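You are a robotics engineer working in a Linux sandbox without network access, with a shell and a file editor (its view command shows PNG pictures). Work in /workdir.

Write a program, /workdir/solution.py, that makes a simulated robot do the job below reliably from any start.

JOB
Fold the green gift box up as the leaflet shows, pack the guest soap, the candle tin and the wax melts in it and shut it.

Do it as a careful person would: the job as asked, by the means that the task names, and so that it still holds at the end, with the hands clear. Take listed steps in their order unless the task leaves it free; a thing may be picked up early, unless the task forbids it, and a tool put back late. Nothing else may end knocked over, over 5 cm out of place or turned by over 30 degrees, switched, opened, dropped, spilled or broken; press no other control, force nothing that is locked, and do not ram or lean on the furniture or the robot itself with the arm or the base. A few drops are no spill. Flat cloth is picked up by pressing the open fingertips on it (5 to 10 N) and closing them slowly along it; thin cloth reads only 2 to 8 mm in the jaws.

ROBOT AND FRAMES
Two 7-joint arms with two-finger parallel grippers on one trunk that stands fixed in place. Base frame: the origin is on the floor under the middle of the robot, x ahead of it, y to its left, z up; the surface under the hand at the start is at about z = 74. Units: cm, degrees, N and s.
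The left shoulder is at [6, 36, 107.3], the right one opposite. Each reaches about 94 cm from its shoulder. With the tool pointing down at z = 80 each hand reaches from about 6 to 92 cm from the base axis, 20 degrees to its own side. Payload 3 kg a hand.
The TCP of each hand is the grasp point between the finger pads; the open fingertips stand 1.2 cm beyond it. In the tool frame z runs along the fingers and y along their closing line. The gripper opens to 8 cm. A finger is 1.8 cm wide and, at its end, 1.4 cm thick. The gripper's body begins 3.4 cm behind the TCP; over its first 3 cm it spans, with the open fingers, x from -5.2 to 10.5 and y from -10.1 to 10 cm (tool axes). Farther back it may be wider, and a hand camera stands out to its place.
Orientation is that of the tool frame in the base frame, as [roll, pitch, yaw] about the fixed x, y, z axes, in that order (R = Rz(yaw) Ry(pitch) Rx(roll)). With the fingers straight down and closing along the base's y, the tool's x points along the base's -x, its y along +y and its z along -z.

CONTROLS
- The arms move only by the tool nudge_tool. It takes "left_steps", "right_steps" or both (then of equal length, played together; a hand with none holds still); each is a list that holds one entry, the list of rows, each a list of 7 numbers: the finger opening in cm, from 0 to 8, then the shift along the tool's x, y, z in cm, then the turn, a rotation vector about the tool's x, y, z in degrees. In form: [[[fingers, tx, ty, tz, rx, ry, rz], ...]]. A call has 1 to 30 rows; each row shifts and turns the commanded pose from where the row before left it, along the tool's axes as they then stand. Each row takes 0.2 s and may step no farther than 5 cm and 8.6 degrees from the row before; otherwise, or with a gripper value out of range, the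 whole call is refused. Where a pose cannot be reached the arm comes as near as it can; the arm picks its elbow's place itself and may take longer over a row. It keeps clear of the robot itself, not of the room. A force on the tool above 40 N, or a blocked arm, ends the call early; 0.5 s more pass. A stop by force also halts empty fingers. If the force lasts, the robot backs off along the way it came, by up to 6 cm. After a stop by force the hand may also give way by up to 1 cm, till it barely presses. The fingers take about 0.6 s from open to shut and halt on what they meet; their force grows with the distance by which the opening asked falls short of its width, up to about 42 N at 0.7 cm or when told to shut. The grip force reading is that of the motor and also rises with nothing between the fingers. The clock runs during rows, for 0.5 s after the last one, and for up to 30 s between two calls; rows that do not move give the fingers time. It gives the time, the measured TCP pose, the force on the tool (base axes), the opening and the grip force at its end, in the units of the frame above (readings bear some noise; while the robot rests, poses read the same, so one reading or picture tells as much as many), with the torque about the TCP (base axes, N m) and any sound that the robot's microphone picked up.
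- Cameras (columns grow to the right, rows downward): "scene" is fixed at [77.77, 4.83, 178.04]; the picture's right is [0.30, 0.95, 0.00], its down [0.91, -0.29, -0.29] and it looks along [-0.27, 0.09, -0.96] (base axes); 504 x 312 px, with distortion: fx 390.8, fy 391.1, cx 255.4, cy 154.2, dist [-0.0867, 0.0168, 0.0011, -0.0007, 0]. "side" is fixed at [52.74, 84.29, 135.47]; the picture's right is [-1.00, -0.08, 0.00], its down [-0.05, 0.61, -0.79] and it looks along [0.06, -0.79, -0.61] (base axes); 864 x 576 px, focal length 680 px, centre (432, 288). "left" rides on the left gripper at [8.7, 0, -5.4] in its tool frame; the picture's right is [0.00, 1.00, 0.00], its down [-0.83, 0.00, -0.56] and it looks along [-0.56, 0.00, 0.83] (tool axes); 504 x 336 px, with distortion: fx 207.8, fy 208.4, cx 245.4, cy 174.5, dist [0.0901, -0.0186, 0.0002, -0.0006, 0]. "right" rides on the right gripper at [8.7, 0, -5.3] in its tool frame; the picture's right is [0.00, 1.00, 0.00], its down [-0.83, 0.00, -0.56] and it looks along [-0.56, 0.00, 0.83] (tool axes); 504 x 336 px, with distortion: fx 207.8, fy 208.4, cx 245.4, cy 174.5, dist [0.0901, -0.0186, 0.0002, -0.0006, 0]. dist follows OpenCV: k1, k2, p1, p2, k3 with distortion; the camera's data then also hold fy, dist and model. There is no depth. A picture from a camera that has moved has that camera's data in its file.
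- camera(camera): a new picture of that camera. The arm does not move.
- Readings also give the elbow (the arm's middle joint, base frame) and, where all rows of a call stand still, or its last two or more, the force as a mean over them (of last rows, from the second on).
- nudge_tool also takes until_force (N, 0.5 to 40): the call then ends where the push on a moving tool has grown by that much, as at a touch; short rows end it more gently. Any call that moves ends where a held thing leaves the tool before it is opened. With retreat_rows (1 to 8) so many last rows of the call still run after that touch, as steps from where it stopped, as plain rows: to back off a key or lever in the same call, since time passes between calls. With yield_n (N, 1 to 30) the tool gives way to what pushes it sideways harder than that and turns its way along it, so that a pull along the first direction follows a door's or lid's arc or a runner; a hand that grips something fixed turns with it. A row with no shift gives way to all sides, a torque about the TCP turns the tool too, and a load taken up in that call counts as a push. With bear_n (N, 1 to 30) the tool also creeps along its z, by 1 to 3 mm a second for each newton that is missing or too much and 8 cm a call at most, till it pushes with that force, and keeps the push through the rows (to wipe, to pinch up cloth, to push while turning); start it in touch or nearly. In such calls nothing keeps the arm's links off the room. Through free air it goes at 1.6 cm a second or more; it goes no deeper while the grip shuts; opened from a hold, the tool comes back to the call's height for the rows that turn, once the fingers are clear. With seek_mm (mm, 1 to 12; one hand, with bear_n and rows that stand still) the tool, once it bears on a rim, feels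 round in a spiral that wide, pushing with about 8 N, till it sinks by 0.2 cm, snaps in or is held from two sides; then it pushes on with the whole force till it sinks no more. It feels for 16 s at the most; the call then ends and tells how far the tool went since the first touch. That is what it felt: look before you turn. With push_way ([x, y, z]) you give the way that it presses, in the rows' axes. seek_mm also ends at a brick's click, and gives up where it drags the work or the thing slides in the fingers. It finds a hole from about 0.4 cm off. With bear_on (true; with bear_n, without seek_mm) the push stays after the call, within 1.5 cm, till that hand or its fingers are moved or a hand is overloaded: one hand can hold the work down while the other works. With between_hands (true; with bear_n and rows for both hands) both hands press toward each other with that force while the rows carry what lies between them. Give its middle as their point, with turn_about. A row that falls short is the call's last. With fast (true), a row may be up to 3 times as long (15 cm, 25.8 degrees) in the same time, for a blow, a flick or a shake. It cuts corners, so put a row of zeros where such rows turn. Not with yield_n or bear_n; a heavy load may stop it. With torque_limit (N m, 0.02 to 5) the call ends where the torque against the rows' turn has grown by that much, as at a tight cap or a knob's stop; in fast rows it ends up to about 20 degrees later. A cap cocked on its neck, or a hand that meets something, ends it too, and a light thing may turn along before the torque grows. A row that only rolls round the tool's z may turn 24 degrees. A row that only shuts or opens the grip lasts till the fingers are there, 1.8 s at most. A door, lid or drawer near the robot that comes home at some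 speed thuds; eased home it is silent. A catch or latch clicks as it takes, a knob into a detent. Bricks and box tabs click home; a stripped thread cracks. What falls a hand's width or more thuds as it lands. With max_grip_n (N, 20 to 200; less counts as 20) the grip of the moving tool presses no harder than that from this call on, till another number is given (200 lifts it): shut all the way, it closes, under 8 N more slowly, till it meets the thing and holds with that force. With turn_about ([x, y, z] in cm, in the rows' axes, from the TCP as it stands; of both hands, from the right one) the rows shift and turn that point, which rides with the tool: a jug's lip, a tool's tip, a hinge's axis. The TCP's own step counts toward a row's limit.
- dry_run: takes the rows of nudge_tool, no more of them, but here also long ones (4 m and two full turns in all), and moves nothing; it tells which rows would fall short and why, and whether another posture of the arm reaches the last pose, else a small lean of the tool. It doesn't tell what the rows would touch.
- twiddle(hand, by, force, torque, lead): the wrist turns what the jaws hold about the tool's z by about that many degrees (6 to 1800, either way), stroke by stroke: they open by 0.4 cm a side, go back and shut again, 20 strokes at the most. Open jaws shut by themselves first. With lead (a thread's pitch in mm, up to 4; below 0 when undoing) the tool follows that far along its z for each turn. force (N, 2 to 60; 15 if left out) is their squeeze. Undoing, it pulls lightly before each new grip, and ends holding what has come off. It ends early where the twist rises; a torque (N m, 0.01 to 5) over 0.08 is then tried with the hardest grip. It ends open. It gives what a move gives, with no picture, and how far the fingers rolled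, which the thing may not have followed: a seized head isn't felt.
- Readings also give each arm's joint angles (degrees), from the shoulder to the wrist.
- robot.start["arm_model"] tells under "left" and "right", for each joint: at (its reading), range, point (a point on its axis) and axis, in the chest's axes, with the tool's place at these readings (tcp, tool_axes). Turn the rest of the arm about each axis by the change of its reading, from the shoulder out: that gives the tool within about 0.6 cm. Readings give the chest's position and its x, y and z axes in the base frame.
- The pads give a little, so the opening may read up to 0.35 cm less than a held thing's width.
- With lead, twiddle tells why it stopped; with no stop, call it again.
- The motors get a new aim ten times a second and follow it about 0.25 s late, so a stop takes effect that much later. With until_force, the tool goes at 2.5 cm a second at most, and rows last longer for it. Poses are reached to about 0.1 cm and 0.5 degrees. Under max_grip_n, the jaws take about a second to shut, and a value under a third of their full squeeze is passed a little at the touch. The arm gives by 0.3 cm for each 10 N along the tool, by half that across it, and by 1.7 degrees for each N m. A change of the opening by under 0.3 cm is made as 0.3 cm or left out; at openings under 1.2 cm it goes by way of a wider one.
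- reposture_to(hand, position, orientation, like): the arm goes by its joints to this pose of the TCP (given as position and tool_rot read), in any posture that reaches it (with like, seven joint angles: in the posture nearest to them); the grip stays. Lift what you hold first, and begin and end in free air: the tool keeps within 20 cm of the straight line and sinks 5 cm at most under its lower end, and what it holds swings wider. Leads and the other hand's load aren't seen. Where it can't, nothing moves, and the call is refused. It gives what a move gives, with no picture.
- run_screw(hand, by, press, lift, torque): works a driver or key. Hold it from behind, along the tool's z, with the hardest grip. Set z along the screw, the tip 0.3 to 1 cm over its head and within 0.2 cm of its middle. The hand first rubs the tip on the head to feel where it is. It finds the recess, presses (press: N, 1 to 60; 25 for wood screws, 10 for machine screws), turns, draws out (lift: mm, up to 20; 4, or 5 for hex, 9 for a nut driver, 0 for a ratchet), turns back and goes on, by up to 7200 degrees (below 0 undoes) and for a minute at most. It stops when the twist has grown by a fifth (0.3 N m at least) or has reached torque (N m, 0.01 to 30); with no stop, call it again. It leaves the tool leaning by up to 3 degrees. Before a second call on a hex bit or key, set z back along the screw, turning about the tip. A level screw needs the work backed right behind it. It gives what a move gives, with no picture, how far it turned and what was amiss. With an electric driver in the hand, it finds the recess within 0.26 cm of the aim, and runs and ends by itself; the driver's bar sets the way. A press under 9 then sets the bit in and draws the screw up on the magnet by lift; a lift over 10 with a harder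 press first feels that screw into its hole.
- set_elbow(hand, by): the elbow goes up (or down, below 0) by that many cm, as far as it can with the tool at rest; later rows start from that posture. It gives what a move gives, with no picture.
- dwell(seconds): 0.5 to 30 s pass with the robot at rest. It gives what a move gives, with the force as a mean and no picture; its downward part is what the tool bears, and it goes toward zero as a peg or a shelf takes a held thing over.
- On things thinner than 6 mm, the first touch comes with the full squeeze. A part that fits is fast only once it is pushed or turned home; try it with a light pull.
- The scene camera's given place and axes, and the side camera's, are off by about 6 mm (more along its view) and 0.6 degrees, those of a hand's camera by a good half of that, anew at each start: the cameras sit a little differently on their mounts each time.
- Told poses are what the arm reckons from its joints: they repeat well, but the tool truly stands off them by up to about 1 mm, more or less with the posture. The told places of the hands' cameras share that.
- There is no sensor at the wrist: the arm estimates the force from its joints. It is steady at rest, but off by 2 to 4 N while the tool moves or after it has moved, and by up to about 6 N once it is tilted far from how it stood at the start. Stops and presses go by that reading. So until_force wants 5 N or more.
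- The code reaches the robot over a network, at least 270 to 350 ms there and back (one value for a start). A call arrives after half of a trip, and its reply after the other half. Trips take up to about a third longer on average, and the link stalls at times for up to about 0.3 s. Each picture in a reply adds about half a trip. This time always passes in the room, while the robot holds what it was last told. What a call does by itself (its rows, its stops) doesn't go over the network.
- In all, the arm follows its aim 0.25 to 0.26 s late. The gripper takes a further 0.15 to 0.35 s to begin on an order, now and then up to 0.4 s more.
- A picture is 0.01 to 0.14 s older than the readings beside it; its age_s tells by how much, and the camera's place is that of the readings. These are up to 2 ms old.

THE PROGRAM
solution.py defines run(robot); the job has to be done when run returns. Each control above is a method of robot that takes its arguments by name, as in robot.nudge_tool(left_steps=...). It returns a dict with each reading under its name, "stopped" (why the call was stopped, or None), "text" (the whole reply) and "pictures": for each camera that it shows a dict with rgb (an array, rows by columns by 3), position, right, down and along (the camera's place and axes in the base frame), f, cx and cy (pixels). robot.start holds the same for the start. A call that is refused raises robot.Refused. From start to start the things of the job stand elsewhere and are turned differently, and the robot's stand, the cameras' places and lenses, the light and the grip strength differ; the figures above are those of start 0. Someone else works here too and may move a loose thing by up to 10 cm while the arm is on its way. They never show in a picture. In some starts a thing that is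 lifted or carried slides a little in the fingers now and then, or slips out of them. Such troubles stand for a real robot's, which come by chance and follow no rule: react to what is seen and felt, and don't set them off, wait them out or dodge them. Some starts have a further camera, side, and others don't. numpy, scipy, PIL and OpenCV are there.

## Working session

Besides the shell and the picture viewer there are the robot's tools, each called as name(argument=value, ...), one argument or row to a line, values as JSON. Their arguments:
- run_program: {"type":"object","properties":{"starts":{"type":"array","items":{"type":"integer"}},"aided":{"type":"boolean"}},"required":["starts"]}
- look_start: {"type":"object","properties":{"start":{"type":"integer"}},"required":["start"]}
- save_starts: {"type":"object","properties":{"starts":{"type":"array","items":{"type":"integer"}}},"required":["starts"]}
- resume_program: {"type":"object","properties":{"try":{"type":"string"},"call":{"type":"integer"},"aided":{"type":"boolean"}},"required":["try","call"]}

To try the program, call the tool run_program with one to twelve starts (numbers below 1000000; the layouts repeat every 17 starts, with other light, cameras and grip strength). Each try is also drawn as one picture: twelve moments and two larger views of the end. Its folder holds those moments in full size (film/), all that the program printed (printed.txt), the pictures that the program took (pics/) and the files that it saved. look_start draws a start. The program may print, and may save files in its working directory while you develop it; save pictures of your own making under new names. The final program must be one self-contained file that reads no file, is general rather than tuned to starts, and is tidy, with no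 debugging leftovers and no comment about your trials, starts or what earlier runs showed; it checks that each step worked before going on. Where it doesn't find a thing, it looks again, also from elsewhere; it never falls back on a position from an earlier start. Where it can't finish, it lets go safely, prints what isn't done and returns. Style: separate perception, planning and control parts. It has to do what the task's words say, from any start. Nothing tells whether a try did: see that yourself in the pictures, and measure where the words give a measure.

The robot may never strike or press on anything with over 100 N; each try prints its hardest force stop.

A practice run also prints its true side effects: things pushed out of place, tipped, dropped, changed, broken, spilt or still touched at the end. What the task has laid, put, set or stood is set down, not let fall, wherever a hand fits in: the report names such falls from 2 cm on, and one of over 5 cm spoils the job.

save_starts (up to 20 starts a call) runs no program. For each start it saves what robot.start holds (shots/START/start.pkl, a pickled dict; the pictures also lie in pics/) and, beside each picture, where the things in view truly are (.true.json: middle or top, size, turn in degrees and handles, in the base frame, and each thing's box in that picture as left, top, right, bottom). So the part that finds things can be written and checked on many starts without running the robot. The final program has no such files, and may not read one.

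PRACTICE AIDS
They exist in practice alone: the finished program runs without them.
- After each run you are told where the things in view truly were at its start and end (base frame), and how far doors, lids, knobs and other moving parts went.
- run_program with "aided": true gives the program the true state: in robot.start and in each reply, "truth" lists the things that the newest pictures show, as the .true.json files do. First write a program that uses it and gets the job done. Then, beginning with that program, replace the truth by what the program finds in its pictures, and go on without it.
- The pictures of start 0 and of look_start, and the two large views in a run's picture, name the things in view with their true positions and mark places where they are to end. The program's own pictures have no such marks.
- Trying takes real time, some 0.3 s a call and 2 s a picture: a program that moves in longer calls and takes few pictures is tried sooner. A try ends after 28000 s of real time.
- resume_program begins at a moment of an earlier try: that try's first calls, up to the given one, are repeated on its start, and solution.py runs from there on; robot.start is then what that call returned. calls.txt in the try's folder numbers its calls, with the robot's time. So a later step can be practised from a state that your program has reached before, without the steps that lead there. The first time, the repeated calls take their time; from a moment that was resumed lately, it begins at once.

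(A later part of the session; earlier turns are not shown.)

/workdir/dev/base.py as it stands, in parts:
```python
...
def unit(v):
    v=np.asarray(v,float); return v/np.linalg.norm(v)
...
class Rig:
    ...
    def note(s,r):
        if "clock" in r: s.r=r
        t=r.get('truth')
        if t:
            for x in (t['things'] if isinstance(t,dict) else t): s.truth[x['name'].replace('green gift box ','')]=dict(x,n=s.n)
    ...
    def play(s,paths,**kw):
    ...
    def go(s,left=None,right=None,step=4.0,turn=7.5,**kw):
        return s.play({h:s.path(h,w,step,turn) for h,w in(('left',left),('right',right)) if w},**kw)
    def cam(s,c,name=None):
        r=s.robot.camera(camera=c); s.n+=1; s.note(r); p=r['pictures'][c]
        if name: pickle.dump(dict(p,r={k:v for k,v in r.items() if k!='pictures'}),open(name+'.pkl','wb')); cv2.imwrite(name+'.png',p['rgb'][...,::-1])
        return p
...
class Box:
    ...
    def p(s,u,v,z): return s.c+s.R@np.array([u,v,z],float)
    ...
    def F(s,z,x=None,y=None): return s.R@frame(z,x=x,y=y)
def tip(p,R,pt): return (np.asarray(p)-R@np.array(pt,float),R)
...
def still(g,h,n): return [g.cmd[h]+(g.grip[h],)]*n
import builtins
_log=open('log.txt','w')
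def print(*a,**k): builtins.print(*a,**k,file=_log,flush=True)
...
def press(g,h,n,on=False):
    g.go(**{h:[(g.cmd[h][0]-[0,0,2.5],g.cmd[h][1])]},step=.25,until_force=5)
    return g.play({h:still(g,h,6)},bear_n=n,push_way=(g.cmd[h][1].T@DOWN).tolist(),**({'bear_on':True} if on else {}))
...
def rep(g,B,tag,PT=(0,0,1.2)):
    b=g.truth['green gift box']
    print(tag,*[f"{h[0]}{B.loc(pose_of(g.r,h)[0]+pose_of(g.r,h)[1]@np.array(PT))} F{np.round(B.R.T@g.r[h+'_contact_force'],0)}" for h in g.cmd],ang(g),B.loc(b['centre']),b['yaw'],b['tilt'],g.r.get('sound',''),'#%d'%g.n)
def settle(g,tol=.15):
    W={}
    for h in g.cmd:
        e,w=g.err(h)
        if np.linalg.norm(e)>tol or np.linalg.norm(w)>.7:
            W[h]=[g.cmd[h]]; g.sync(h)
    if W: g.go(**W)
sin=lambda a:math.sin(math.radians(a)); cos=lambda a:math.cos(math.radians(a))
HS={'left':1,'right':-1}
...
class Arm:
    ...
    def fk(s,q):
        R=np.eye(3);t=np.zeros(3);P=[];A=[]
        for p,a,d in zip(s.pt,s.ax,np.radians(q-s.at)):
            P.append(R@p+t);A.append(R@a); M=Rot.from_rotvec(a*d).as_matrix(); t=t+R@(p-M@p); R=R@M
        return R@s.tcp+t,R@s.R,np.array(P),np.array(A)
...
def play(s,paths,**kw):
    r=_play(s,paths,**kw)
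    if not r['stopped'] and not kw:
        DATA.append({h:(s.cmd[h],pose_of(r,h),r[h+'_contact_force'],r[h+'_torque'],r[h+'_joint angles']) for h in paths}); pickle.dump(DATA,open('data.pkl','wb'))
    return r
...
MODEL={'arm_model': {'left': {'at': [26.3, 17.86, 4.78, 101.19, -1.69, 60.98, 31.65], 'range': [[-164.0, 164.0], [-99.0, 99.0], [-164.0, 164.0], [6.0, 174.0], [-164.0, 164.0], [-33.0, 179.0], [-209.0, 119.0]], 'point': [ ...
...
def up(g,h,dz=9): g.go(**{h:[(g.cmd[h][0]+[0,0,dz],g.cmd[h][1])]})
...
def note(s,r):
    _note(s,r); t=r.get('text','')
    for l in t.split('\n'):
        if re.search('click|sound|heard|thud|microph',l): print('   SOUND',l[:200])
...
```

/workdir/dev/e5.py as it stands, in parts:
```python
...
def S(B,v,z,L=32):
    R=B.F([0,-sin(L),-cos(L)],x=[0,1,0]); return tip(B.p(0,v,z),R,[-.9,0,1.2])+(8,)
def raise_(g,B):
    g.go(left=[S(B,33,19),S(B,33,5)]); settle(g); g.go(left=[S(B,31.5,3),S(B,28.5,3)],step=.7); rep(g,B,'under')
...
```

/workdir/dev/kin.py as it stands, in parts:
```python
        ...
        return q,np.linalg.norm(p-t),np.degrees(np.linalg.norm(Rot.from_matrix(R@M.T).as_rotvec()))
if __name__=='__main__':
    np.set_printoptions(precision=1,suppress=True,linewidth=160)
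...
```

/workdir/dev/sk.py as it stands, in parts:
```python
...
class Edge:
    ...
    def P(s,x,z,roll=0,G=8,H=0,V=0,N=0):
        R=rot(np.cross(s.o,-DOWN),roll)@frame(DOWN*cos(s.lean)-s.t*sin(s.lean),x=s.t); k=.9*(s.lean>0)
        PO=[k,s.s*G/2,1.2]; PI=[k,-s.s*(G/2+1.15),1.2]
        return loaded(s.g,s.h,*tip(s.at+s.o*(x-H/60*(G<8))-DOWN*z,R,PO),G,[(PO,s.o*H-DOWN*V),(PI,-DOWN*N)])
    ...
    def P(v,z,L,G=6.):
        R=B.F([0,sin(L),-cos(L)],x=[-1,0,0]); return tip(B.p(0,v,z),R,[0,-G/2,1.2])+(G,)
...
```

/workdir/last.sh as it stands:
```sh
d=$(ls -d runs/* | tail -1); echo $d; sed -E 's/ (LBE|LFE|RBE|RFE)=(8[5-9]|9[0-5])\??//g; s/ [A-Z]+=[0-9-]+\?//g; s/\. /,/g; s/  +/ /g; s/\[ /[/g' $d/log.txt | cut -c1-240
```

resume_program(
  try="051_start6",
  call=126,
  aided=true,
)

```text
start 6: the program ran to its end; ended at 387 s after 33 calls; force stops 0; side effects: gift set lid is still touched; picture: runs/058_start6/film.png
truly, at the start (base frame, cm): green gift box middle [58.0, -5.0, 74.1], turned -2.0 degrees; guest soap middle [44.0, -22.3, 75.1], turned -26.0 degrees; green gift box inside top [58.0, -4.8, 74.3], turned -2.0 degrees; candle tin middle [64.4, -35.8, 75.1], turned -15.0 degrees; wax melts middle [46.7, -32.6, 75.0], turned 111.0 degrees; green gift box back wall middle [58.5, 6.2, 74.1], turned to -0.0 degrees (shut 90.0, open 0.0); green gift box right back ear middle [69.1, 5.7, 74.1], turned to 0.0 degrees (shut 90.0, open 0.0); green gift box right side middle [68.7, -5.4, 74.1], turned to -0.0 degrees (shut 90.0, open 0.0); green gift box lid middle [58.9, 16.8, 74.1], turned to 0.0 degrees (shut 90.0, open 0.0); green gift box left back ear middle [47.8, 6.6, 74.1], turned to 0.0 degrees (shut 90.0, open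 0.0); green gift box right lid wing middle [68.6, 16.7, 74.1], turned to 0.0 degrees (shut 90.0, open 0.0); green gift box left side middle [47.4, -4.5, 74.1], turned to -0.0 degrees (shut 90.0, open 0.0); green gift box left lid wing middle [49.3, 17.6, 74.1], turned to 0.0 degrees (shut 90.0, open 0.0); green gift box front wall middle [57.5, -16.2, 74.1], turned to -0.0 degrees (shut 90.0, open 0.0); gift box leaflet middle [89.5, 11.9, 87.3], turned -103.0 degrees; green gift box right front ear middle [68.2, -16.7, 74.1], turned to -0.0 degrees (shut 90.0, open 0.0)
truly, at the end (base frame, cm): green gift box middle [50.7, 4.7, 74.1], turned 7.0 degrees; guest soap middle [43.9, -22.3, 75.1], turned -25.0 degrees; green gift box inside top [50.6, 4.9, 74.3], turned 7.0 degrees; candle tin middle [64.4, -35.8, 75.1], turned -15.0 degrees; wax melts middle [46.7, -32.6, 75.0], turned 111.0 degrees; green gift box lid flap middle [47.9, 27.5, 89.6], turned to 99.2 degrees (shut 90.0, open 0.0); green gift box lid middle [48.4, 23.1, 82.9], turned to 0.6 degrees (shut 90.0, open 0.0); green gift box right lid wing middle [55.7, 22.9, 84.5], turned to 103.1 degrees (shut 90.0, open 0.0); green gift box left lid wing middle [40.9, 21.1, 84.6], turned to 89.7 degrees (shut 90.0, open 0.0); green gift box wall top middle [51.7, -3.6, 79.2], turned to 80.2 degrees (shut 90.0, open 0.0); green gift box front wall middle [51.7, -3.9, 76.7], turned to 89.5 degrees (shut 90.0, open 0.0); green gift box inner wall middle [51.6, -3.2, 76.8], turned to 98.9 degrees (shut 90.0, open 0.0); green gift box right front ear middle [56.9, -2.9, 76.7], turned to 89.6 degrees (shut 90.0, open 0.0); green gift box back wall middle [49.4, 15.2, 75.8], turned to 41.3 degrees (shut 90.0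, open 0.0); green gift box right back ear middle [55.0, 13.7, 76.7], turned to 89.1 degrees (shut 90.0, open 0.0); green gift box left back ear middle [44.3, 12.3, 76.7], turned to 90.5 degrees (shut 90.0, open 0.0)
truly, parts that move: green gift box back wall turns from 90 (shut) to 0 (open) degrees: -0 at the start, -0.1 to 90.5 on the way, 41.3 at the end; green gift box right back ear turns from 90 (shut) to 0 (open) degrees: 0 at the start, 0 to 89.1 on the way, 89.1 at the end; green gift box right side turns from 90 (shut) to 0 (open) degrees: -0 at the start, -0 to 88.9 on the way, 88.9 at the end; green gift box lid turns from 90 (shut) to 0 (open) degrees: 0 at the start, -1.1 to 13.8 on the way, 0.6 at the end; green gift box left back ear turns from 90 (shut) to 0 (open) degrees: 0 at the start, 0 to 90.5 on the way, 90.5 at the end; green gift box right lid wing turns from 90 (shut) to 0 (open) degrees: 0 at the start, 0 to 103.2 on the way, 103.1 at the end; green gift box left side turns from 90 (shut) to 0 (open) degrees: -0 at the start, -0 to 88.9 on the way, 88.9 at the end; green gift box left lid wing turns from 90 (shut) to 0 (open) degrees: 0 at the start, 0 to 95.5 on the way, 89.7 at the end
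```

```bash
cd /workdir && sh last.sh
```

```text
runs/058_start6
loose l[-0.22 31.61 8.48] F[-0, 1, 1.] r[0.06 -8.12 1.55] F[1,2,0.] FW=89 IW=106 LLW=96 LS=88 L=0 LF=99 RLW=103 RS=89 WT=64 [0.19 -0.12 0.4 ] 7.0 1 #2
 1.63 1.2
(1.6, 22) l[-0.26 31.63 8.5 ] F[-0, 1, 1.] r[0.15 -8.09 0.86] F[-5,-0,22.] FW=89 IW=97 LLW=96 LS=88 LF=99 RLW=103 RS=88 WT=74 [0.19 -0.12 0.2 ] 7.0 0 #3
 1.7 3.8
(1.25, 22) l[-0.26 31.63 8.5 ] F[-0, 1, 1.] r[0.17 -8.13 0.87] F[-4,-0,23.] FW=89 IW=98 LLW=96 LS=88 LF=99 RLW=103 RS=88 WT=74 [0.29 -0.14 0.2 ] 7.0 0 #4
 1.6 18.8
(0.9, 22) l[-0.26 31.62 8.5 ] F[-0, 1, 1.] r[0.2 -8.17 0.88] F[-2,-3,24.] FW=89 IW=102 LLW=96 LS=88 LF=99 RLW=103 RS=88 WT=71 [0.3 -0.04 0.2 ] 7.0 0 #5
 1.41 34.9
(0.5, 22) l[-0.26 31.62 8.5 ] F[-0, 1, 1.] r[0.22 -8.3 0.89] F[-4,-6,21.] FW=90 IW=109 LLW=96 LS=88 LF=99 RLW=103 RS=88 WT=70 [0.3 -0.04 0.2 ] 6.0 1 #6
 1.06 33.9
 SOUND heard: click, click
 extra {'heard': 'click, click'}
(1.3, 22) l[-0.26 31.63 8.5 ] F[-0, 1, 1.] r[0.26 -8.09 0.76] F[-3,-2,23.] FW=90 IW=97 LLW=96 LS=89 LF=99 RLW=103 RS=89 WT=82 [0.41 0.05 0.1 ] 6.0 0 #7
 1.31 0.0
free l[-0.23 31.61 8.48] F[-0, 1, 1.] r[-0.15 -8.44 1.22] F[0,2,0.] FW=90 IW=96 LLW=96 LS=89 LF=99 RLW=103 RS=89 WT=83 [0.19 -0.12 0.2 ] 6.0 0 #10
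pinch l[-0.23 31.61 8.49] F[-0, 1, 1.] r[-0.19 -8.45 0.96] F[-0, 1, 1.] FW=90 IW=98 LLW=95 LS=89 LF=99 RLW=103 RS=89 WT=83 [0.09 -0.11 0.2 ] 7.0 0 #11
wing l[-7.6 22.56 2.07] F[-1, 1, 1.] r[-0.05 -8.21 1.13] F[0, 1,-0.] FW=90 IW=98 LLW=90 LS=89 LF=99 RS=89 WT=83 [0.11 0.09 0.3 ] 7.0 0 #15
0.29 21.5
20 l[-7.57 21.15 6.68] F[-2, 2,-1.] r[-0.01 -8.32 1.15] F[0,-1, 0.] FW=90 IW=98 LLW=90 LS=89 L=7 LF=99 RS=89 WT=83 [0.1 -0.01 0.6 ] 7.0 1 #16
40 l[-7.6 18.21 10.61] F[-2, 4,-1.] r[-0.03 -8.3 1.11] F[1,-2,-1.] FW=90 IW=98 LLW=90 LS=89 L=10 LF=99 RS=89 WT=83 [0.11 0.09 0.5 ] 7.0 1 #17
60 l[-7.55 14, 13.15] F[-1, 5, 0.] r[-0.03 -8.22 1.11] F[-0,-1,-0.] FW=90 IW=98 LLW=90 LS=89 L=7 LF=99 RS=89 WT=82 [0.11 0.09 0.3 ] 7.0 0 #18
back l[-7.57 20.57 7.56] F[-0,-2, 2.] r[-0.05 -8.12 1.17] F[-0, 3,-0.] FW=90 IW=99 LLW=90 LS=89 L=4 LF=99 RS=89 WT=81 [0.12 0.19 0.2 ] 7.0 1 #19
rel l[-7.57 20.61 15.52] F[-0, 0, 1.] r[-0.03 -8.17 1.15] F[0, 1,-0.] FW=90 IW=99 LLW=90 LS=89 L=-1 LF=99 RS=89 WT=81 [0.21 0.07 0.2 ] 7.0 1 #20
under l[-0.02 29.21 2.58] F[-1, 0, 2.] r[-0.24 -8.25 1.15] F[-1, 1,-0.] FW=90 IW=99 LLW=90 LS=89 L=-1 LF=99 RLW=103 RS=89 WT=81 [0, 0, 0.2] 7.0 1 #23
35 l[-0.03 25.67 11.02] F[-1, 1, 0.] r[-0.25 -8.24 1.14] F[-1, 1,-1.] FW=90 IW=99 LLW=90 LS=89 L=4 LF=99 RLW=103 RS=89 WT=81 [0, 0, 0.3] 7.0 0 #24
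65 l[-0.05 17.27 16.52] F[-1, 0, 1.] r[-0.25 -8.24 1.15] F[-0, 1,-1.] FW=90 IW=99 LLW=90 LS=89 L=9 LF=99 RLW=103 RS=89 WT=81 [0, 0, 0.4] 7.0 1 #25
95 l[-0.11 7.87 17.17] F[0,1,1.] r[-0.24 -8.24 1.14] F[-0, 0, 0.] FW=90 IW=99 LLW=90 LS=89 L=9 LF=99 RLW=103 RS=89 WT=81 [-0.1 0.01 0.4 ] 7.0 0 #26
100 l[-0.05 6.39 16.99] F[0,1,0.] r[-0.24 -8.25 1.12] F[0,0,0.] FW=90 IW=99 LLW=90 LS=89 L=14 LF=99 RLW=103 RS=89 WT=81 [0, 0, 0.4] 7.0 0 #27
rel l[-0.1 24.42 12.28] F[-1,-1, 1.] r[-0.24 -8.27 1.15] F[-0, 1,-0.] FW=90 IW=99 LLW=90 LS=89 L=1 LF=99 RLW=103 RS=89 WT=81 [0, 0, 0.3] 7.0 0 #29
clear l[-0.09 24.42 12.28] F[-2,-0, 1.] r[0.09 -19.99 14.79] F[0, 1,-1.] BW=41 FW=90 IW=99 LLW=90 L=1 LF=99 RLW=103 RS=89 WT=80 [-0.01 -0.1 0.2 ] 7.0 0 #32
```

```bash
cd /workdir && python3 - <<'E'
s=open('dev/e5.py').read()
s=s[:s.index('def run')]+'''def shut(g,B):
    R=B.F([0,sin(30),-cos(30)],x=[0,-1,0]); P=lambda v,z:tip(B.p(0,v,z),R,[-.4,0,1.2])+(8,)
    g.go(right=[P(-14,12),P(-9,8)]); settle(g); g.go(right=[P(-8.85,5.3)],step=.7); rep(g,B,'stop')
    def A(a): r=np.interp(a,[30,90],[20,17.5]); return S(B,8.65+r*cos(a),.15+r*sin(a))
    def C(l,r=12,dz=0):
        L=np.interp(l,[40,85],[32,0]); k=.15+.9*abs(sin(90-L-l))+dz
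        return tip(B.p(0,8.65-r*sin(l)+k*cos(l),5.15+r*cos(l)+k*sin(l)),B.F([0,-sin(L),-cos(L)],x=[0,1,0]),[0,0,1.2])+(8,)
    g.go(left=[A(a) for a in range(45,91,5)],step=1.5); rep(g,B,90)
    for ls in ((5,10,15,20),(25,30,35,40),(45,50,55,60),(65,70),(75,),(80,),(85,),(88,),(90,)):
        g.go(left=[C(l) for l in ls],step=1); rep(g,B,ls[-1])
        if g.r['stopped']: break
    g.play({'left':still(g,'left',6)},bear_n=12); rep(g,B,'bear'); g.cam('side','s1')
    up(g,'left',3); rep(g,B,'up'); up(g,'left',12); up(g,'right',8); rep(g,B,'up'); g.cam('side','s2')
    g.n+=1; g.note(g.robot.dwell(seconds=10)); rep(g,B,'wait')
def run(robot):
    g=Rig(robot); B=Box(g); shut(g,B)
'''
open('dev/e5.py','w').write(s)
E
cat dev/base.py dev/sk.py dev/e5.py > solution.py; tail -1 runs/058_start6/calls.txt
```

```text
159 386.6 s camera
```

resume_program(
  try="058_start6",
  call=159,
  aided=true,
)

```text
start 6: the program ran to its end; ended at 421 s after 13 calls; force stops 1, the hardest at 40 N; side effects: none; picture: runs/059_start6/film.png
truly, at the start (base frame, cm): green gift box middle [58.0, -5.0, 74.1], turned -2.0 degrees; guest soap middle [44.0, -22.3, 75.1], turned -26.0 degrees; green gift box inside top [58.0, -4.8, 74.3], turned -2.0 degrees; candle tin middle [64.4, -35.8, 75.1], turned -15.0 degrees; wax melts middle [46.7, -32.6, 75.0], turned 111.0 degrees; green gift box back wall middle [58.5, 6.2, 74.1], turned to -0.0 degrees (shut 90.0, open 0.0); green gift box right back ear middle [69.1, 5.7, 74.1], turned to 0.0 degrees (shut 90.0, open 0.0); green gift box right side middle [68.7, -5.4, 74.1], turned to -0.0 degrees (shut 90.0, open 0.0); green gift box lid middle [58.9, 16.8, 74.1], turned to 0.0 degrees (shut 90.0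, open 0.0); green gift box left back ear middle [47.8, 6.6, 74.1], turned to 0.0 degrees (shut 90.0, open 0.0); green gift box right lid wing middle [68.6, 16.7, 74.1], turned to 0.0 degrees (shut 90.0, open 0.0); green gift box left side middle [47.4, -4.5, 74.1], turned to -0.0 degrees (shut 90.0, open 0.0); green gift box left lid wing middle [49.3, 17.6, 74.1], turned to 0.0 degrees (shut 90.0, open 0.0); green gift box front wall middle [57.5, -16.2, 74.1], turned to -0.0 degrees (shut 90.0, open 0.0); gift box leaflet middle [89.5, 11.9, 87.3], turned -103.0 degrees; green gift box right front ear middle [68.2, -16.7, 74.1], turned to -0.0 degrees (shut 90.0, open 0.0)
truly, at the end (base frame, cm): green gift box middle [50.9, 3.9, 74.1], turned 7.0 degrees; guest soap middle [43.9, -22.3, 75.1], turned -25.0 degrees; green gift box inside top [50.9, 4.1, 74.3], turned 7.0 degrees; candle tin middle [64.4, -35.8, 75.1], turned -15.0 degrees; green gift box wall top middle [51.9, -4.4, 79.2], turned to 80.0 degrees (shut 90.0, open 0.0); green gift box inner wall middle [51.8, -4.0, 76.8], turned to 99.0 degrees (shut 90.0, open 0.0); green gift box front wall middle [51.9, -4.7, 76.7], turned to 89.5 degrees (shut 90.0, open 0.0); green gift box left front ear middle [46.6, -5.0, 76.7], turned to 89.6 degrees (shut 90.0, open 0.0); green gift box right front ear middle [57.1, -3.8, 76.7], turned to 89.6 degrees (shut 90.0, open 0.0); green gift box left side middle [42.7, 2.9, 76.7], turned to 88.9 degrees (shut 90.0, open 0.0); green gift box right side middle [59.0, 4.9, 76.7], turned to 88.9 degrees (shut 90.0, open 0.0); green gift box lid flap middle [48.6, 23.0, 92.0], turned to 99.2 degrees (shut 90.0, open 0.0); green gift box left back ear middle [44.6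, 11.5, 76.7], turned to 90.5 degrees (shut 90.0, open 0.0); green gift box right back ear middle [55.3, 12.8, 76.7], turned to 89.1 degrees (shut 90.0, open 0.0); green gift box back wall middle [49.6, 14.4, 75.7], turned to 39.0 degrees (shut 90.0, open 0.0); green gift box right lid wing middle [56.3, 20.0, 85.5], turned to 103.1 degrees (shut 90.0, open 0.0)
truly, parts that move: green gift box back wall turns from 90 (shut) to 0 (open) degrees: -0 at the start, -0.1 to 90.5 on the way, 39 at the end; green gift box right back ear turns from 90 (shut) to 0 (open) degrees: 0 at the start, 0 to 89.1 on the way, 89.1 at the end; green gift box right side turns from 90 (shut) to 0 (open) degrees: -0 at the start, -0 to 88.9 on the way, 88.9 at the end; green gift box lid turns from 90 (shut) to 0 (open) degrees: 0 at the start, -1.1 to 48.6 on the way, 39.3 at the end; green gift box left back ear turns from 90 (shut) to 0 (open) degrees: 0 at the start, 0 to 90.5 on the way, 90.5 at the end; green gift box right lid wing turns from 90 (shut) to 0 (open) degrees: 0 at the start, 0 to 103.2 on the way, 103.1 at the end; green gift box left side turns from 90 (shut) to 0 (open) degrees: -0 at the start, -0 to 88.9 on the way, 88.9 at the end; green gift box left lid wing turns from 90 (shut) to 0 (open) degrees: 0 at the start, 0 to 95.5 on the way, 89.7 at the end
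```

```bash
cd /workdir && sh last.sh
```

```text
runs/059_start6
stop l[-0.07 24.5 12.31] F[-1,-1, 1.] r[0.02 -9.2 5.16] F[-0, 1,-0.] FW=90 IW=99 LLW=90 LS=89 L=1 LF=99 RLW=103 RS=89 WT=80 [-0.01 -0.1 0.1 ] 7.0 0 #2
90 l[-0.04 9.43 17.14] F[-0, 0, 1.] r[0.01 -9.21 5.38] F[0,0,4.] FW=90 IW=99 LLW=90 LS=89 L=6 LF=99 RLW=103 RS=89 WT=80 [0.01 -0.71 0.2 ] 7.0 0 #3
20 l[-0, 5.18 16.64] F[-2, 1, 2.] r[0, -9.22 5.38] F[-0,-0, 5.] FW=90 IW=99 LLW=90 LS=89 L=16 LF=99 RLW=103 RS=89 WT=80 [0.01 -0.71 0.2 ] 7.0 0 #4
40 l[0, 1.21 14.55] F[-1, 1, 2.] r[0.01 -9.21 5.38] F[-1,-0, 5.] FW=90 IW=99 LLW=90 LS=89 L=37 LF=99 RLW=103 RS=89 WT=80 [0.01 -0.71 0.2 ] 7.0 0 #5
STOP stopped in row 4 (right hand): the force on the tool passed its limit at 40 N (the readings are from after the
60 l[0.05 0.36 13.78] F[-0,-1, 1.] r[-0.05 -9.29 5.47] F[1, 1,-0.] FW=90 IW=99 LLW=90 LS=89 L=42 LF=99 RLW=103 RS=89 WT=80 [-0.01 -0.91 0.2 ] 7.0 0 #6
bear l[0.03 -0.34 12.55] F[-1,-0, 3.] r[-0.01 -9.25 5.5 ] F[0,0,2.] FW=90 IW=99 LLW=90 LS=89 L=49 LF=99 RLW=103 RS=89 WT=80 [-0.01 -0.91 0.1 ] 7.0 0 #7
up l[-0.04 -0.29 15.51] F[-1, 1, 0.] r[0.01 -9.22 5.55] F[1,1,1.] BW=90 FW=90 IW=99 LLW=90 LS=89 L=39 LF=99 RLW=103 RS=89 WT=80 [-0.01 -0.91 0.2 ] 7.0 0 #9
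up l[0.06 -0.32 27.53] F[-1,-1, 1.] r[-0.01 -9.22 13.38] F[-0, 3,-2.] BW=39 FW=90 IW=99 LLW=90 LS=89 LF=99 RLW=103 RS=89 WT=80 [0.1 -0.82 0.1 ] 7.0 0 #11
wait l[0.08 -0.31 27.52] F[-1,-1, 1.] r[-0.01 -9.22 13.38] F[-0, 2,-2.] BW=39 FW=90 IW=99 LS=89 LF=99 RS=89 WT=80 [0.1 -0.82 0.1 ] 7.0 0 #13
```

View /workdir/runs/059_start6/s1.png

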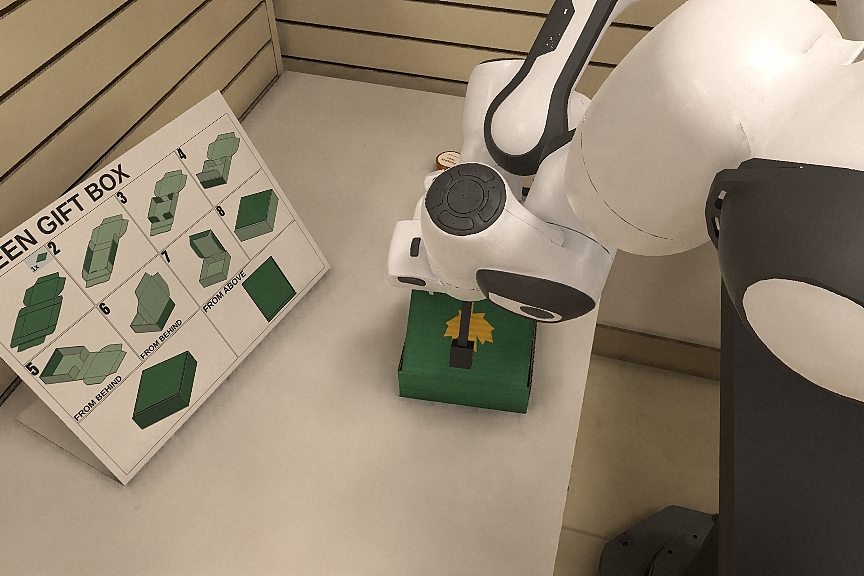

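```bash
cd /workdir && grep STOP runs/059_start6/log.txt; python3 -c "
import pickle;d=pickle.load(open('runs/059_start6/data.pkl','rb'))
for x in d: print({h:v[4] for h,v in x.items()})"
```

```text
STOP stopped in row 4 (right hand): the force on the tool passed its limit at 40 N (the readings are from after the
{'right': [1.1, 26.8, 30.0, 129.9, 45.3, 21.6, -111.6]}
{'right': [2.6, 30.9, 29.0, 128.5, 47.6, 19.0, -114.9]}
{'left': [113.3, -18.8, -92.2, 148.3, 30.7, 19.1, -92.6]}
{'left': [128.9, -20.2, -102.7, 145.0, 29.2, 15.8, -87.7]}
{'left': [145.3, -24.6, -115.1, 141.6, 24.9, 10.9, -82.3]}
{'left': [151.0, -21.1, -119.1, 139.3, 18.4, 14.5, -72.8]}
{'left': [101.3, -10.1, -69.2, 135.8, 23.5, 32.6, -70.4]}
{'right': [2.0, 18.0, 28.8, 131.4, 44.5, 28.2, -107.2]}
```

```bash
cd /workdir && cat > dev/clear.py <<'E'
exec(open('dev/base.py').read().replace("_log=open('log.txt','w')","import sys;_log=sys.stdout"))
A={h:Arm(MODEL,h) for h in HS}
def caps(h,q):
    t,M,P,X=A[h].fk(np.array(q,float)); w=P[4]; f=unit(w-P[3]); a5=X[4]*np.sign(X[4]@f); a6=X[5]; z=M[:,2]
    return t,M,P,X
if __name__=='__main__':
    for h,q in (('right',[2.6, 30.9, 29.0, 128.5, 47.6, 19.0, -114.9]),('left',[151.0, -21.1, -119.1, 139.3, 18.4, 14.5, -72.8])):
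        t,M,P,X=caps(h,q); print(h,t,M[:,2]); print(np.c_[P,X])
E
python3 dev/clear.py
```

```text
right [51.93 -5.01 80.22] [-0.06  0.5  -0.86]
[[  6.   -36.   107.32   0.     0.     1.  ]
 [  6.   -36.   107.32  -0.05   1.     0.  ]
 [ 22.21 -35.27 134.44   0.51   0.02   0.86]
 [ 28.21 -30.99 130.73  -0.46   0.85   0.25]
 [ 44.87 -13.15  99.96   0.25   0.39  -0.89]
 [ 44.87 -13.15  99.96   0.32   0.83   0.46]
 [ 52.53 -10.02  88.85  -0.06   0.5   -0.86]]
left [50.64  4.94 90.64] [ 0.05 -0.47 -0.88]
[[  6.    36.   107.32   0.     0.    -1.  ]
 [  6.    36.   107.32   0.48  -0.87   0.  ]
 [ 15.95  41.51 136.8   -0.31  -0.17  -0.93]
 [ 22.72  37.02 135.36   0.48   0.82  -0.31]
 [ 40.92  15.84 107.74  -0.3    0.49   0.82]
 [ 40.92  15.84 107.74   0.19   0.87  -0.45]
 [ 50.11   9.59  99.48  -0.05   0.47   0.88]]
```

```bash
cd /workdir && python3 - <<'E'
s=open('dev/e5.py').read()
s=s.replace("R,[-.4,0,1.2])+(8,)\n    g.go(right=[P(-14,12),P(-9,8)]); settle(g); g.go(right=[P(-8.85,5.3)],step=.7)","R,[-.9,0,1.2])+(8,)\n    g.go(right=[P(-14,12),P(-11,5.5)]); settle(g); g.go(right=[P(-8.85,3.8)],step=.7)")
open('dev/e5.py','w').write(s)
E
cat dev/base.py dev/sk.py dev/e5.py > solution.py
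```

```text
(no output)
```

resume_program(
  try="058_start6",
  call=159,
  aided=true,
)

```text
start 6: the program ran to its end; ended at 422 s after 13 calls; force stops 1, the hardest at 48 N; side effects: none; picture: runs/060_start6/film.png
truly, at the start (base frame, cm): green gift box middle [58.0, -5.0, 74.1], turned -2.0 degrees; guest soap middle [44.0, -22.3, 75.1], turned -26.0 degrees; green gift box inside top [58.0, -4.8, 74.3], turned -2.0 degrees; candle tin middle [64.4, -35.8, 75.1], turned -15.0 degrees; wax melts middle [46.7, -32.6, 75.0], turned 111.0 degrees; green gift box back wall middle [58.5, 6.2, 74.1], turned to -0.0 degrees (shut 90.0, open 0.0); green gift box right back ear middle [69.1, 5.7, 74.1], turned to 0.0 degrees (shut 90.0, open 0.0); green gift box right side middle [68.7, -5.4, 74.1], turned to -0.0 degrees (shut 90.0, open 0.0); green gift box lid middle [58.9, 16.8, 74.1], turned to 0.0 degrees (shut 90.0, open 0.0); green gift box left back ear middle [47.8, 6.6, 74.1], turned to 0.0 degrees (shut 90.0, open 0.0); green gift box right lid wing middle [68.6, 16.7, 74.1], turned to 0.0 degrees (shut 90.0, open 0.0); green gift box left side middle [47.4, -4.5, 74.1], turned to -0.0 degrees (shut 90.0, open 0.0); green gift box left lid wing middle [49.3, 17.6, 74.1], turned to 0.0 degrees (shut 90.0, open 0.0); green gift box front wall middle [57.5, -16.2, 74.1], turned to -0.0 degrees (shut 90.0, open 0.0); gift box leaflet middle [89.5, 11.9, 87.3], turned -103.0 degrees; green gift box right front ear middle [68.2, -16.7, 74.1], turned to -0.0 degrees (shut 90.0, open 0.0)
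truly, at the end (base frame, cm): green gift box middle [51.3, 4.0, 74.1], turned 6.0 degrees; guest soap middle [43.9, -22.3, 75.1], turned -25.0 degrees; green gift box inside top [51.3, 4.2, 74.3], turned 6.0 degrees; candle tin middle [64.4, -35.8, 75.1], turned -15.0 degrees; green gift box wall top middle [52.2, -4.3, 79.2], turned to 79.9 degrees (shut 90.0, open 0.0); green gift box front wall middle [52.2, -4.6, 76.7], turned to 89.5 degrees (shut 90.0, open 0.0); green gift box inner wall middle [52.1, -3.9, 76.8], turned to 99.1 degrees (shut 90.0, open 0.0); green gift box left front ear middle [46.9, -4.8, 76.7], turned to 89.7 degrees (shut 90.0, open 0.0); green gift box right front ear middle [57.4, -3.7, 76.7], turned to 89.7 degrees (shut 90.0, open 0.0); green gift box left side middle [43.2, 3.2, 76.7], turned to 88.7 degrees (shut 90.0, open 0.0); green gift box right side middle [59.5, 4.9, 76.7], turned to 88.7 degrees (shut 90.0, open 0.0); green gift box left back ear middle [45.1, 11.7, 76.7], turned to 90.9 degrees (shut 90.0, open 0.0); green gift box right back ear middle [55.8, 12.9, 76.7], turned to 89.1 degrees (shut 90.0, open 0.0); green gift box lid flap middle [49.2, 24.4, 91.8], turned to 84.8 degrees (shut 90.0, open 0.0); green gift box back wall middle [50.2, 14.7, 75.6], turned to 36.5 degrees (shut 90.0, open 0.0); green gift box left lid wing middle [42.0, 19.1, 85.2], turned to 89.7 degrees (shut 90.0, open 0.0)
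truly, parts that move: green gift box back wall turns from 90 (shut) to 0 (open) degrees: -0 at the start, -0 to 91.3 on the way, 36.5 at the end; green gift box right back ear turns from 90 (shut) to 0 (open) degrees: 0 at the start, 0 to 109.9 on the way, 89.1 at the end; green gift box right side turns from 90 (shut) to 0 (open) degrees: -0 at the start, -0 to 88.9 on the way, 88.7 at the end; green gift box lid turns from 90 (shut) to 0 (open) degrees: 0 at the start, 0 to 47 on the way, 33.1 at the end; green gift box left back ear turns from 90 (shut) to 0 (open) degrees: 0 at the start, 0 to 110 on the way, 90.9 at the end; green gift box right lid wing turns from 90 (shut) to 0 (open) degrees: 0 at the start, 0 to 103.1 on the way, 102.1 at the end; green gift box left side turns from 90 (shut) to 0 (open) degrees: -0 at the start, -0 to 88.9 on the way, 88.7 at the end; green gift box left lid wing turns from 90 (shut) to 0 (open) degrees: 0 at the start, 0 to 89.7 on the way, 89.7 at the end
```

```bash
cd /workdir && sh last.sh
```

```text
runs/060_start6
stop l[-0.08 24.53 12.31] F[-1,-0, 2.] r[0.05 -9.57 3.38] F[-0, 1, 0.] BW=41 FW=90 IW=99 LLW=90 LS=89 L=1 LF=99 RLW=103 RS=89 WT=80 [0, 0, 0.1] 7.0 0 #2
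90 l[-0.04 9.36 17.1 ] F[-0, 1, 1.] r[0.04 -9.58 3.38] F[-0, 2,-0.] BW=79 FW=90 IW=99 LLW=90 LS=89 L=4 LF=99 RLW=103 RS=89 WT=80 [0.17 0.58 1.7 ] 7.0 11 #3
20 l[0.02 5.22 16.6 ] F[-2, 1, 1.] r[0.05 -9.57 3.38] F[-0, 2,-0.] BW=86 FW=90 IW=99 LLW=90 L=5 LF=99 RLW=103 WT=80 [0.12 0.99 4.2 ] 7.0 28 #4
40 l[0.08 1.6 14.85] F[-1,11,12.] r[0.08 -9.88 3.27] F[1,-5,-5.] BW=91 FW=90 IW=99 LBE=110 LLW=90 L=43 LF=96 RBE=110 RLW=103 WT=80 [0.17 0.58 4.8 ] 7.0 32 #5
STOP stopped in row 5 (left hand): the force on the tool passed its limit at 48 N (the readings are from after the 
60 l[0.45 0.79 14.24] F[-0, 1, 3.] r[0.24 -10.45 3.13] F[2,-1,-2.] BW=91 FW=90 IW=99 LBE=109 LLW=90 L=45 LF=83 RBE=109 RLW=102 WT=80 [0.5 -0.06 4.2 ] 6.0 28 #6
bear l[0.49 0.52 13.52] F[-0, 4, 6.] r[0.25 -10.63 3.03] F[1,-3,-2.] BW=91 FW=90 IW=99 LBE=100 LLW=90 L=47 LF=80 RBE=100 RLW=102 WT=80 [0.56 -0.37 3.5 ] 6.0 23 #7
up l[0.37 0.34 16.33] F[0,-1, 1.] r[0.27 -10.46 3.15] F[1, 0,-0.] BW=87 FW=90 IW=99 LLW=90 LS=89 L=33 LF=84 RLW=102 WT=80 [0.41 0.05 4.4 ] 7.0 30 #9
up l[0.39 0.32 28.41] F[-0,-1, 0.] r[0.23 -10.43 11.15] F[1, 2,-1.] BW=36 FW=90 IW=99 LLW=90 LS=89 LF=85 RLW=102 RS=89 WT=80 [0.51 -0.77 0.1 ] 6.0 0 #11
wait l[0.43 0.35 28.4 ] F[-0,-1, 0.] r[0.23 -10.44 11.13] F[1, 2,-2.] BW=36 FW=90 IW=99 LS=89 LF=85 RS=89 WT=80 [0.51 -0.77 0.1 ] 6.0 0 #13
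```

```bash
cd /workdir && python3 - <<'E'
s=open('dev/e5.py').read()
a=s.index("    R=B.F([0,sin(30)"); b=s.index("    def A(a): r=np.interp(a,[30,90],[20,17.5]); return S(B,8.65+r*cos(a),.15+r*sin(a))\n    def C")
s=s[:a]+'''    R=B.F([0,sin(38),-cos(38)],x=[0,-1,0]); P=lambda v,z:tip(B.p(0,v,z),R,[.9,0,1.2])+(8,)
    g.go(right=[P(-14,12),P(-8.5,8)]); settle(g); g.go(right=[P(-8.5,6.3)],step=.7); press(g,'right',14,True); rep(g,B,'stop')
'''+s[b:]
s=s.replace("        if g.r['stopped']: break\n    g.play({'left':still(g,'left',6)},bear_n=12)","        if g.r['stopped']: return\n        if ls[-1]==60: g.go(right=[P(-8.8,6.2),P(-13,8)],step=.7); rep(g,B,'off')\n    g.play({'left':still(g,'left',6)},bear_n=12)")
open('dev/e5.py','w').write(s)
E
cat dev/base.py dev/sk.py dev/e5.py > solution.py
```

```text
(no output)
```

resume_program(
  try="058_start6",
  call=159,
  aided=true,
)

```text
start 6: the program ran to its end; ended at 436 s after 22 calls; force stops 0; side effects: none; picture: runs/061_start6/film.png
truly, at the start (base frame, cm): green gift box middle [58.0, -5.0, 74.1], turned -2.0 degrees; guest soap middle [44.0, -22.3, 75.1], turned -26.0 degrees; green gift box inside top [58.0, -4.8, 74.3], turned -2.0 degrees; candle tin middle [64.4, -35.8, 75.1], turned -15.0 degrees; wax melts middle [46.7, -32.6, 75.0], turned 111.0 degrees; green gift box back wall middle [58.5, 6.2, 74.1], turned to -0.0 degrees (shut 90.0, open 0.0); green gift box right back ear middle [69.1, 5.7, 74.1], turned to 0.0 degrees (shut 90.0, open 0.0); green gift box right side middle [68.7, -5.4, 74.1], turned to -0.0 degrees (shut 90.0, open 0.0); green gift box lid middle [58.9, 16.8, 74.1], turned to 0.0 degrees (shut 90.0, open 0.0); green gift box left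 back ear middle [47.8, 6.6, 74.1], turned to 0.0 degrees (shut 90.0, open 0.0); green gift box right lid wing middle [68.6, 16.7, 74.1], turned to 0.0 degrees (shut 90.0, open 0.0); green gift box left side middle [47.4, -4.5, 74.1], turned to -0.0 degrees (shut 90.0, open 0.0); green gift box left lid wing middle [49.3, 17.6, 74.1], turned to 0.0 degrees (shut 90.0, open 0.0); green gift box front wall middle [57.5, -16.2, 74.1], turned to -0.0 degrees (shut 90.0, open 0.0); gift box leaflet middle [89.5, 11.9, 87.3], turned -103.0 degrees; green gift box right front ear middle [68.2, -16.7, 74.1], turned to -0.0 degrees (shut 90.0, open 0.0)
truly, at the end (base frame, cm): green gift box middle [50.7, 3.7, 74.1], turned 7.0 degrees; guest soap middle [43.9, -22.3, 75.1], turned -25.0 degrees; green gift box inside top [50.7, 3.9, 74.3], turned 7.0 degrees; candle tin middle [64.4, -35.8, 75.1], turned -15.0 degrees; green gift box lid flap middle [49.9, 9.9, 93.1], turned to 99.5 degrees (shut 90.0, open 0.0); green gift box wall top middle [51.8, -4.6, 79.2], turned to 80.6 degrees (shut 90.0, open 0.0); green gift box front wall middle [51.8, -4.9, 76.7], turned to 89.5 degrees (shut 90.0, open 0.0); green gift box inner wall middle [51.7, -4.2, 76.8], turned to 98.5 degrees (shut 90.0, open 0.0); green gift box lid middle [49.4, 13.6, 85.9], turned to 52.9 degrees (shut 90.0, open 0.0); green gift box right lid wing middle [56.8, 12.7, 85.8], turned to 103.1 degrees (shut 90.0, open 0.0); green gift box left lid wing middle [42.0, 10.7, 85.8], turned to 89.7 degrees (shut 90.0, open 0.0); green gift box right side middle [58.8, 4.8, 76.7], turned to 89.5 degrees (shut 90.0, open 0.0); green gift box left side middle [42.6, 2.6, 76.7], turned to 89.5 degrees (shut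 90.0, open 0.0); green gift box right back ear middle [54.9, 12.7, 76.7], turned to 88.6 degrees (shut 90.0, open 0.0); green gift box left back ear middle [44.3, 11.3, 76.7], turned to 88.4 degrees (shut 90.0, open 0.0); green gift box back wall middle [49.3, 13.9, 76.1], turned to 50.2 degrees (shut 90.0, open 0.0)
truly, parts that move: green gift box back wall turns from 90 (shut) to 0 (open) degrees: -0 at the start, -0 to 90.5 on the way, 50.2 at the end; green gift box right back ear turns from 90 (shut) to 0 (open) degrees: 0 at the start, 0 to 90.1 on the way, 88.6 at the end; green gift box right side turns from 90 (shut) to 0 (open) degrees: -0 at the start, -0 to 89.5 on the way, 89.5 at the end; green gift box lid turns from 90 (shut) to 0 (open) degrees: 0 at the start, 0 to 92.1 on the way, 52.9 at the end; green gift box left back ear turns from 90 (shut) to 0 (open) degrees: 0 at the start, 0 to 90.5 on the way, 88.4 at the end; green gift box right lid wing turns from 90 (shut) to 0 (open) degrees: 0 at the start, 0 to 103.1 on the way, 103.1 at the end; green gift box left side turns from 90 (shut) to 0 (open) degrees: -0 at the start, -0 to 89.5 on the way, 89.5 at the end; green gift box left lid wing turns from 90 (shut) to 0 (open) degrees: 0 at the start, 0 to 89.7 on the way, 89.7 at the end
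```

```bash
cd /workdir && sh last.sh
```

```text
runs/061_start6
stop l[-0.09 24.52 12.32] F[-1,-0, 2.] r[0.05 -7.68 5.92] F[-4, 1,15.] FW=90 IW=99 LLW=90 LS=89 L=1 LF=99 RLW=103 RS=89 WT=80 [-0.01 -0.1 0.1 ] 7.0 0 #4
90 l[-0.05 9.47 17.12] F[-2,-0, 1.] r[0.06 -7.67 5.94] F[-3, 1,12.] BW=86 FW=90 IW=98 LLW=90 LS=89 L=6 LF=99 RLW=103 RS=89 WT=80 [-0.01 -0.1 0.2 ] 7.0 0 #5
20 l[-0.04 5.19 16.63] F[-2, 2, 1.] r[0.07 -7.71 5.94] F[-3, 1,12.] BW=90 FW=90 IW=98 LLW=90 LS=89 L=19 LF=99 RLW=103 RS=89 WT=80 [-0.01 -0.1 0.2 ] 7.0 0 #6
40 l[-0.01 1.28 14.6 ] F[-1, 0, 2.] r[0.08 -7.74 5.92] F[-1, 1,14.] BW=90 FW=90 IW=98 LLW=90 LS=89 L=39 LF=99 RLW=103 RS=89 WT=80 [-0.01 -0.1 0.2 ] 7.0 0 #7
60 l[0.01 -1.61 11.5 ] F[-1, 1, 2.] r[0.09 -7.73 5.92] F[-2, 1,15.] BW=90 FW=90 IW=98 LLW=90 LS=89 L=59 LF=99 RLW=103 RS=89 WT=81 [-0.01 -0.1 0.2 ] 7.0 0 #8
off l[0.02 -1.63 11.48] F[-1, 1, 2.] r[-0.06 -12.24 8.03] F[1, 3,-2.] BW=90 FW=90 IW=98 LLW=90 LS=89 L=59 LF=99 RLW=103 RS=89 WT=81 [-0.02 -0.2 0.2 ] 7.0 0 #9
70 l[-0.05 -2.54 9.53] F[-1, 2, 2.] r[-0.06 -12.22 8.02] F[0, 3,-2.] BW=90 FW=90 IW=98 LLW=90 LS=89 L=69 LF=99 RLW=103 RS=89 WT=81 [-0.06 -0.5 0.1 ] 7.0 0 #10
75 l[0, -2.91 8.56] F[-1, 1, 1.] r[-0.04 -12.22 8, ] F[0, 2,-1.] BW=90 FW=90 IW=98 LLW=90 LS=89 L=74 LF=99 RLW=103 RS=89 WT=81 [-0.07 -0.6 0.1 ] 7.0 0 #11
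80 l[-0.03 -3.18 7.47] F[0,1,1.] r[-0.04 -12.22 8.01] F[-0, 2,-1.] BW=90 FW=90 IW=98 LLW=90 LS=89 L=79 LF=99 RLW=103 RS=89 WT=81 [-0.07 -0.6 0.2 ] 7.0 0 #12
85 l[-0.02 -3.33 6.39] F[0,1,1.] r[-0.03 -12.22 8, ] F[0, 2,-1.] BW=90 FW=90 IW=98 LLW=90 LS=89 L=85 LF=99 RLW=103 RS=89 WT=81 [-0.07 -0.6 0.1 ] 7.0 0 #13
88 l[0, -3.34 5.7 ] F[-0, 1, 1.] r[-0.03 -12.22 8, ] F[0, 2,-1.] BW=90 FW=90 IW=98 LLW=90 LS=89 L=88 LF=99 RLW=103 RS=89 WT=81 [-0.07 -0.6 0.1 ] 7.0 0 #14
90 l[-0.03 -3.34 5.33] F[0,1,2.] r[-0.04 -12.22 8, ] F[0, 2,-1.] BW=90 FW=90 IW=98 LLW=90 LS=89 L=89 LF=99 RLW=103 RS=89 WT=81 [-0.07 -0.6 0.1 ] 7.0 0 #15
bear l[-0.03 -3.36 4.82] F[-3, 4,13.] r[-0.05 -12.22 8.02] F[0, 2,-1.] BW=90 FW=90 IW=98 LLW=90 LS=90 L=92 LF=99 RLW=103 RS=90 WT=81 [-0.07 -0.6 0.1 ] 7.0 0 #16
up l[-0.03 -3.38 7.33] F[0,-0, 1.] r[-0.03 -12.25 8, ] F[-0, 2,-0.] BW=88 FW=90 IW=98 LLW=90 LS=90 L=83 LF=100 RLW=103 RS=90 WT=81 [-0.1 -0.79 0.1 ] 7.0 0 #18
up l[-0.01 -3.37 19.34] F[1,-0, 1.] r[-0.02 -12.27 15.99] F[-0, 1,-1.] FW=90 IW=98 LLW=90 LS=90 L=53 LF=100 RLW=103 RS=90 WT=81 [-0.12 -0.99 0.1 ] 7.0 0 #20
wait l[-0.03 -3.36 19.35] F[1,-0, 1.] r[-0.04 -12.24 15.97] F[-0, 1,-0.] FW=90 IW=98 LLW=90 LS=90 L=53 LF=100 RLW=103 RS=90 WT=81 [-0.12 -0.99 0.1 ] 7.0 0 #22
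```

```bash
cd /workdir && python3 - <<'E'
s=open('dev/e5.py').read()
s=s.replace("    g=Rig(robot); B=Box(g); shut(g,B)","    g=Rig(robot); B=Box(g); g.go(left=[S(B,30,28),S(B,30,13),S(B,25,11.6)]); shut(g,B)")
s=s.replace("if ls[-1]==60: g.go(right=[P(-8.8,6.2),P(-13,8)],step=.7)","if ls[-1]==80: g.go(right=[P(-9.2,5.9),P(-13,8)],step=.7)")
s=s.replace("P(-8.5,8)]); settle(g); g.go(right=[P(-8.5,6.3)]","P(-9.1,8)]); settle(g); g.go(right=[P(-9.1,6.3)]")
s=s.replace("bear_n=12); rep(g,B,'bear')","bear_n=20); rep(g,B,'bear')")
open('dev/e5.py','w').write(s)
E
cat dev/base.py dev/sk.py dev/e5.py > solution.py; tail -1 runs/060_start6/calls.txt
```

```text
172 421.4 s dwell
```

resume_program(
  try="060_start6",
  call=172,
  aided=true,
)

```text
start 6: the program ran to its end; ended at 449 s after 12 calls; force stops 2, the hardest at 48 N; side effects: gift set front is still touched; gift set roll is still touched; gift set lid is still touched; picture: runs/062_start6/film.png
truly, at the start (base frame, cm): green gift box middle [58.0, -5.0, 74.1], turned -2.0 degrees; guest soap middle [44.0, -22.3, 75.1], turned -26.0 degrees; green gift box inside top [58.0, -4.8, 74.3], turned -2.0 degrees; candle tin middle [64.4, -35.8, 75.1], turned -15.0 degrees; wax melts middle [46.7, -32.6, 75.0], turned 111.0 degrees; green gift box back wall middle [58.5, 6.2, 74.1], turned to -0.0 degrees (shut 90.0, open 0.0); green gift box right back ear middle [69.1, 5.7, 74.1], turned to 0.0 degrees (shut 90.0, open 0.0); green gift box right side middle [68.7, -5.4, 74.1], turned to -0.0 degrees (shut 90.0, open 0.0); green gift box lid middle [58.9, 16.8, 74.1], turned to 0.0 degrees (shut 90.0, open 0.0); green gift box left back ear middle [47.8, 6.6, 74.1],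 turned to 0.0 degrees (shut 90.0, open 0.0); green gift box right lid wing middle [68.6, 16.7, 74.1], turned to 0.0 degrees (shut 90.0, open 0.0); green gift box left side middle [47.4, -4.5, 74.1], turned to -0.0 degrees (shut 90.0, open 0.0); green gift box left lid wing middle [49.3, 17.6, 74.1], turned to 0.0 degrees (shut 90.0, open 0.0); green gift box front wall middle [57.5, -16.2, 74.1], turned to -0.0 degrees (shut 90.0, open 0.0); gift box leaflet middle [89.5, 11.9, 87.3], turned -103.0 degrees; green gift box right front ear middle [68.2, -16.7, 74.1], turned to -0.0 degrees (shut 90.0, open 0.0)
truly, at the end (base frame, cm): green gift box middle [51.4, 4.0, 74.1], turned 6.0 degrees; guest soap middle [43.9, -22.3, 75.1], turned -25.0 degrees; candle tin middle [64.4, -35.8, 75.1], turned -15.0 degrees; wax melts middle [46.7, -32.6, 75.0], turned 111.0 degrees; green gift box wall top middle [52.3, -4.3, 79.2], turned to 79.9 degrees (shut 90.0, open 0.0); green gift box lid flap middle [52.2, -3.8, 82.0], turned to 82.6 degrees (shut 90.0, open 0.0); green gift box front wall middle [52.3, -4.6, 76.7], turned to 89.5 degrees (shut 90.0, open 0.0); green gift box inner wall middle [52.2, -3.9, 76.8], turned to 99.1 degrees (shut 90.0, open 0.0); green gift box lid middle [51.3, 4.8, 81.5], turned to 72.5 degrees (shut 90.0, open 0.0); green gift box right front ear middle [57.5, -3.7, 76.7], turned to 89.7 degrees (shut 90.0, open 0.0); green gift box left lid wing middle [43.7, 3.1, 79.8], turned to 89.7 degrees (shut 90.0, open 0.0); green gift box right lid wing middle [58.7, 4.7, 79.8], turned to 102.1 degrees (shut 90.0, open 0.0); green gift box left side middle [43.2, 3.2, 76.7], turned to 88.7 degrees (shut 90.0, open 0.0); green gift box right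 side middle [59.6, 4.9, 76.7], turned to 88.7 degrees (shut 90.0, open 0.0); green gift box back wall middle [50.5, 12.6, 76.7], turned to 90.5 degrees (shut 90.0, open 0.0); green gift box right back ear middle [55.9, 12.9, 76.7], turned to 90.1 degrees (shut 90.0, open 0.0)
truly, parts that move: green gift box back wall turns from 90 (shut) to 0 (open) degrees: -0 at the start, -0 to 91.3 on the way, 90.5 at the end; green gift box right back ear turns from 90 (shut) to 0 (open) degrees: 0 at the start, 0 to 109.9 on the way, 90.1 at the end; green gift box right side turns from 90 (shut) to 0 (open) degrees: -0 at the start, -0 to 88.9 on the way, 88.7 at the end; green gift box lid turns from 90 (shut) to 0 (open) degrees: 0 at the start, 0 to 72.5 on the way, 72.5 at the end; green gift box left back ear turns from 90 (shut) to 0 (open) degrees: 0 at the start, 0 to 110 on the way, 90.8 at the end; green gift box right lid wing turns from 90 (shut) to 0 (open) degrees: 0 at the start, 0 to 103.1 on the way, 102.1 at the end; green gift box left side turns from 90 (shut) to 0 (open) degrees: -0 at the start, -0 to 88.9 on the way, 88.7 at the end; green gift box left lid wing turns from 90 (shut) to 0 (open) degrees: 0 at the start, 0 to 89.7 on the way, 89.7 at the end
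```

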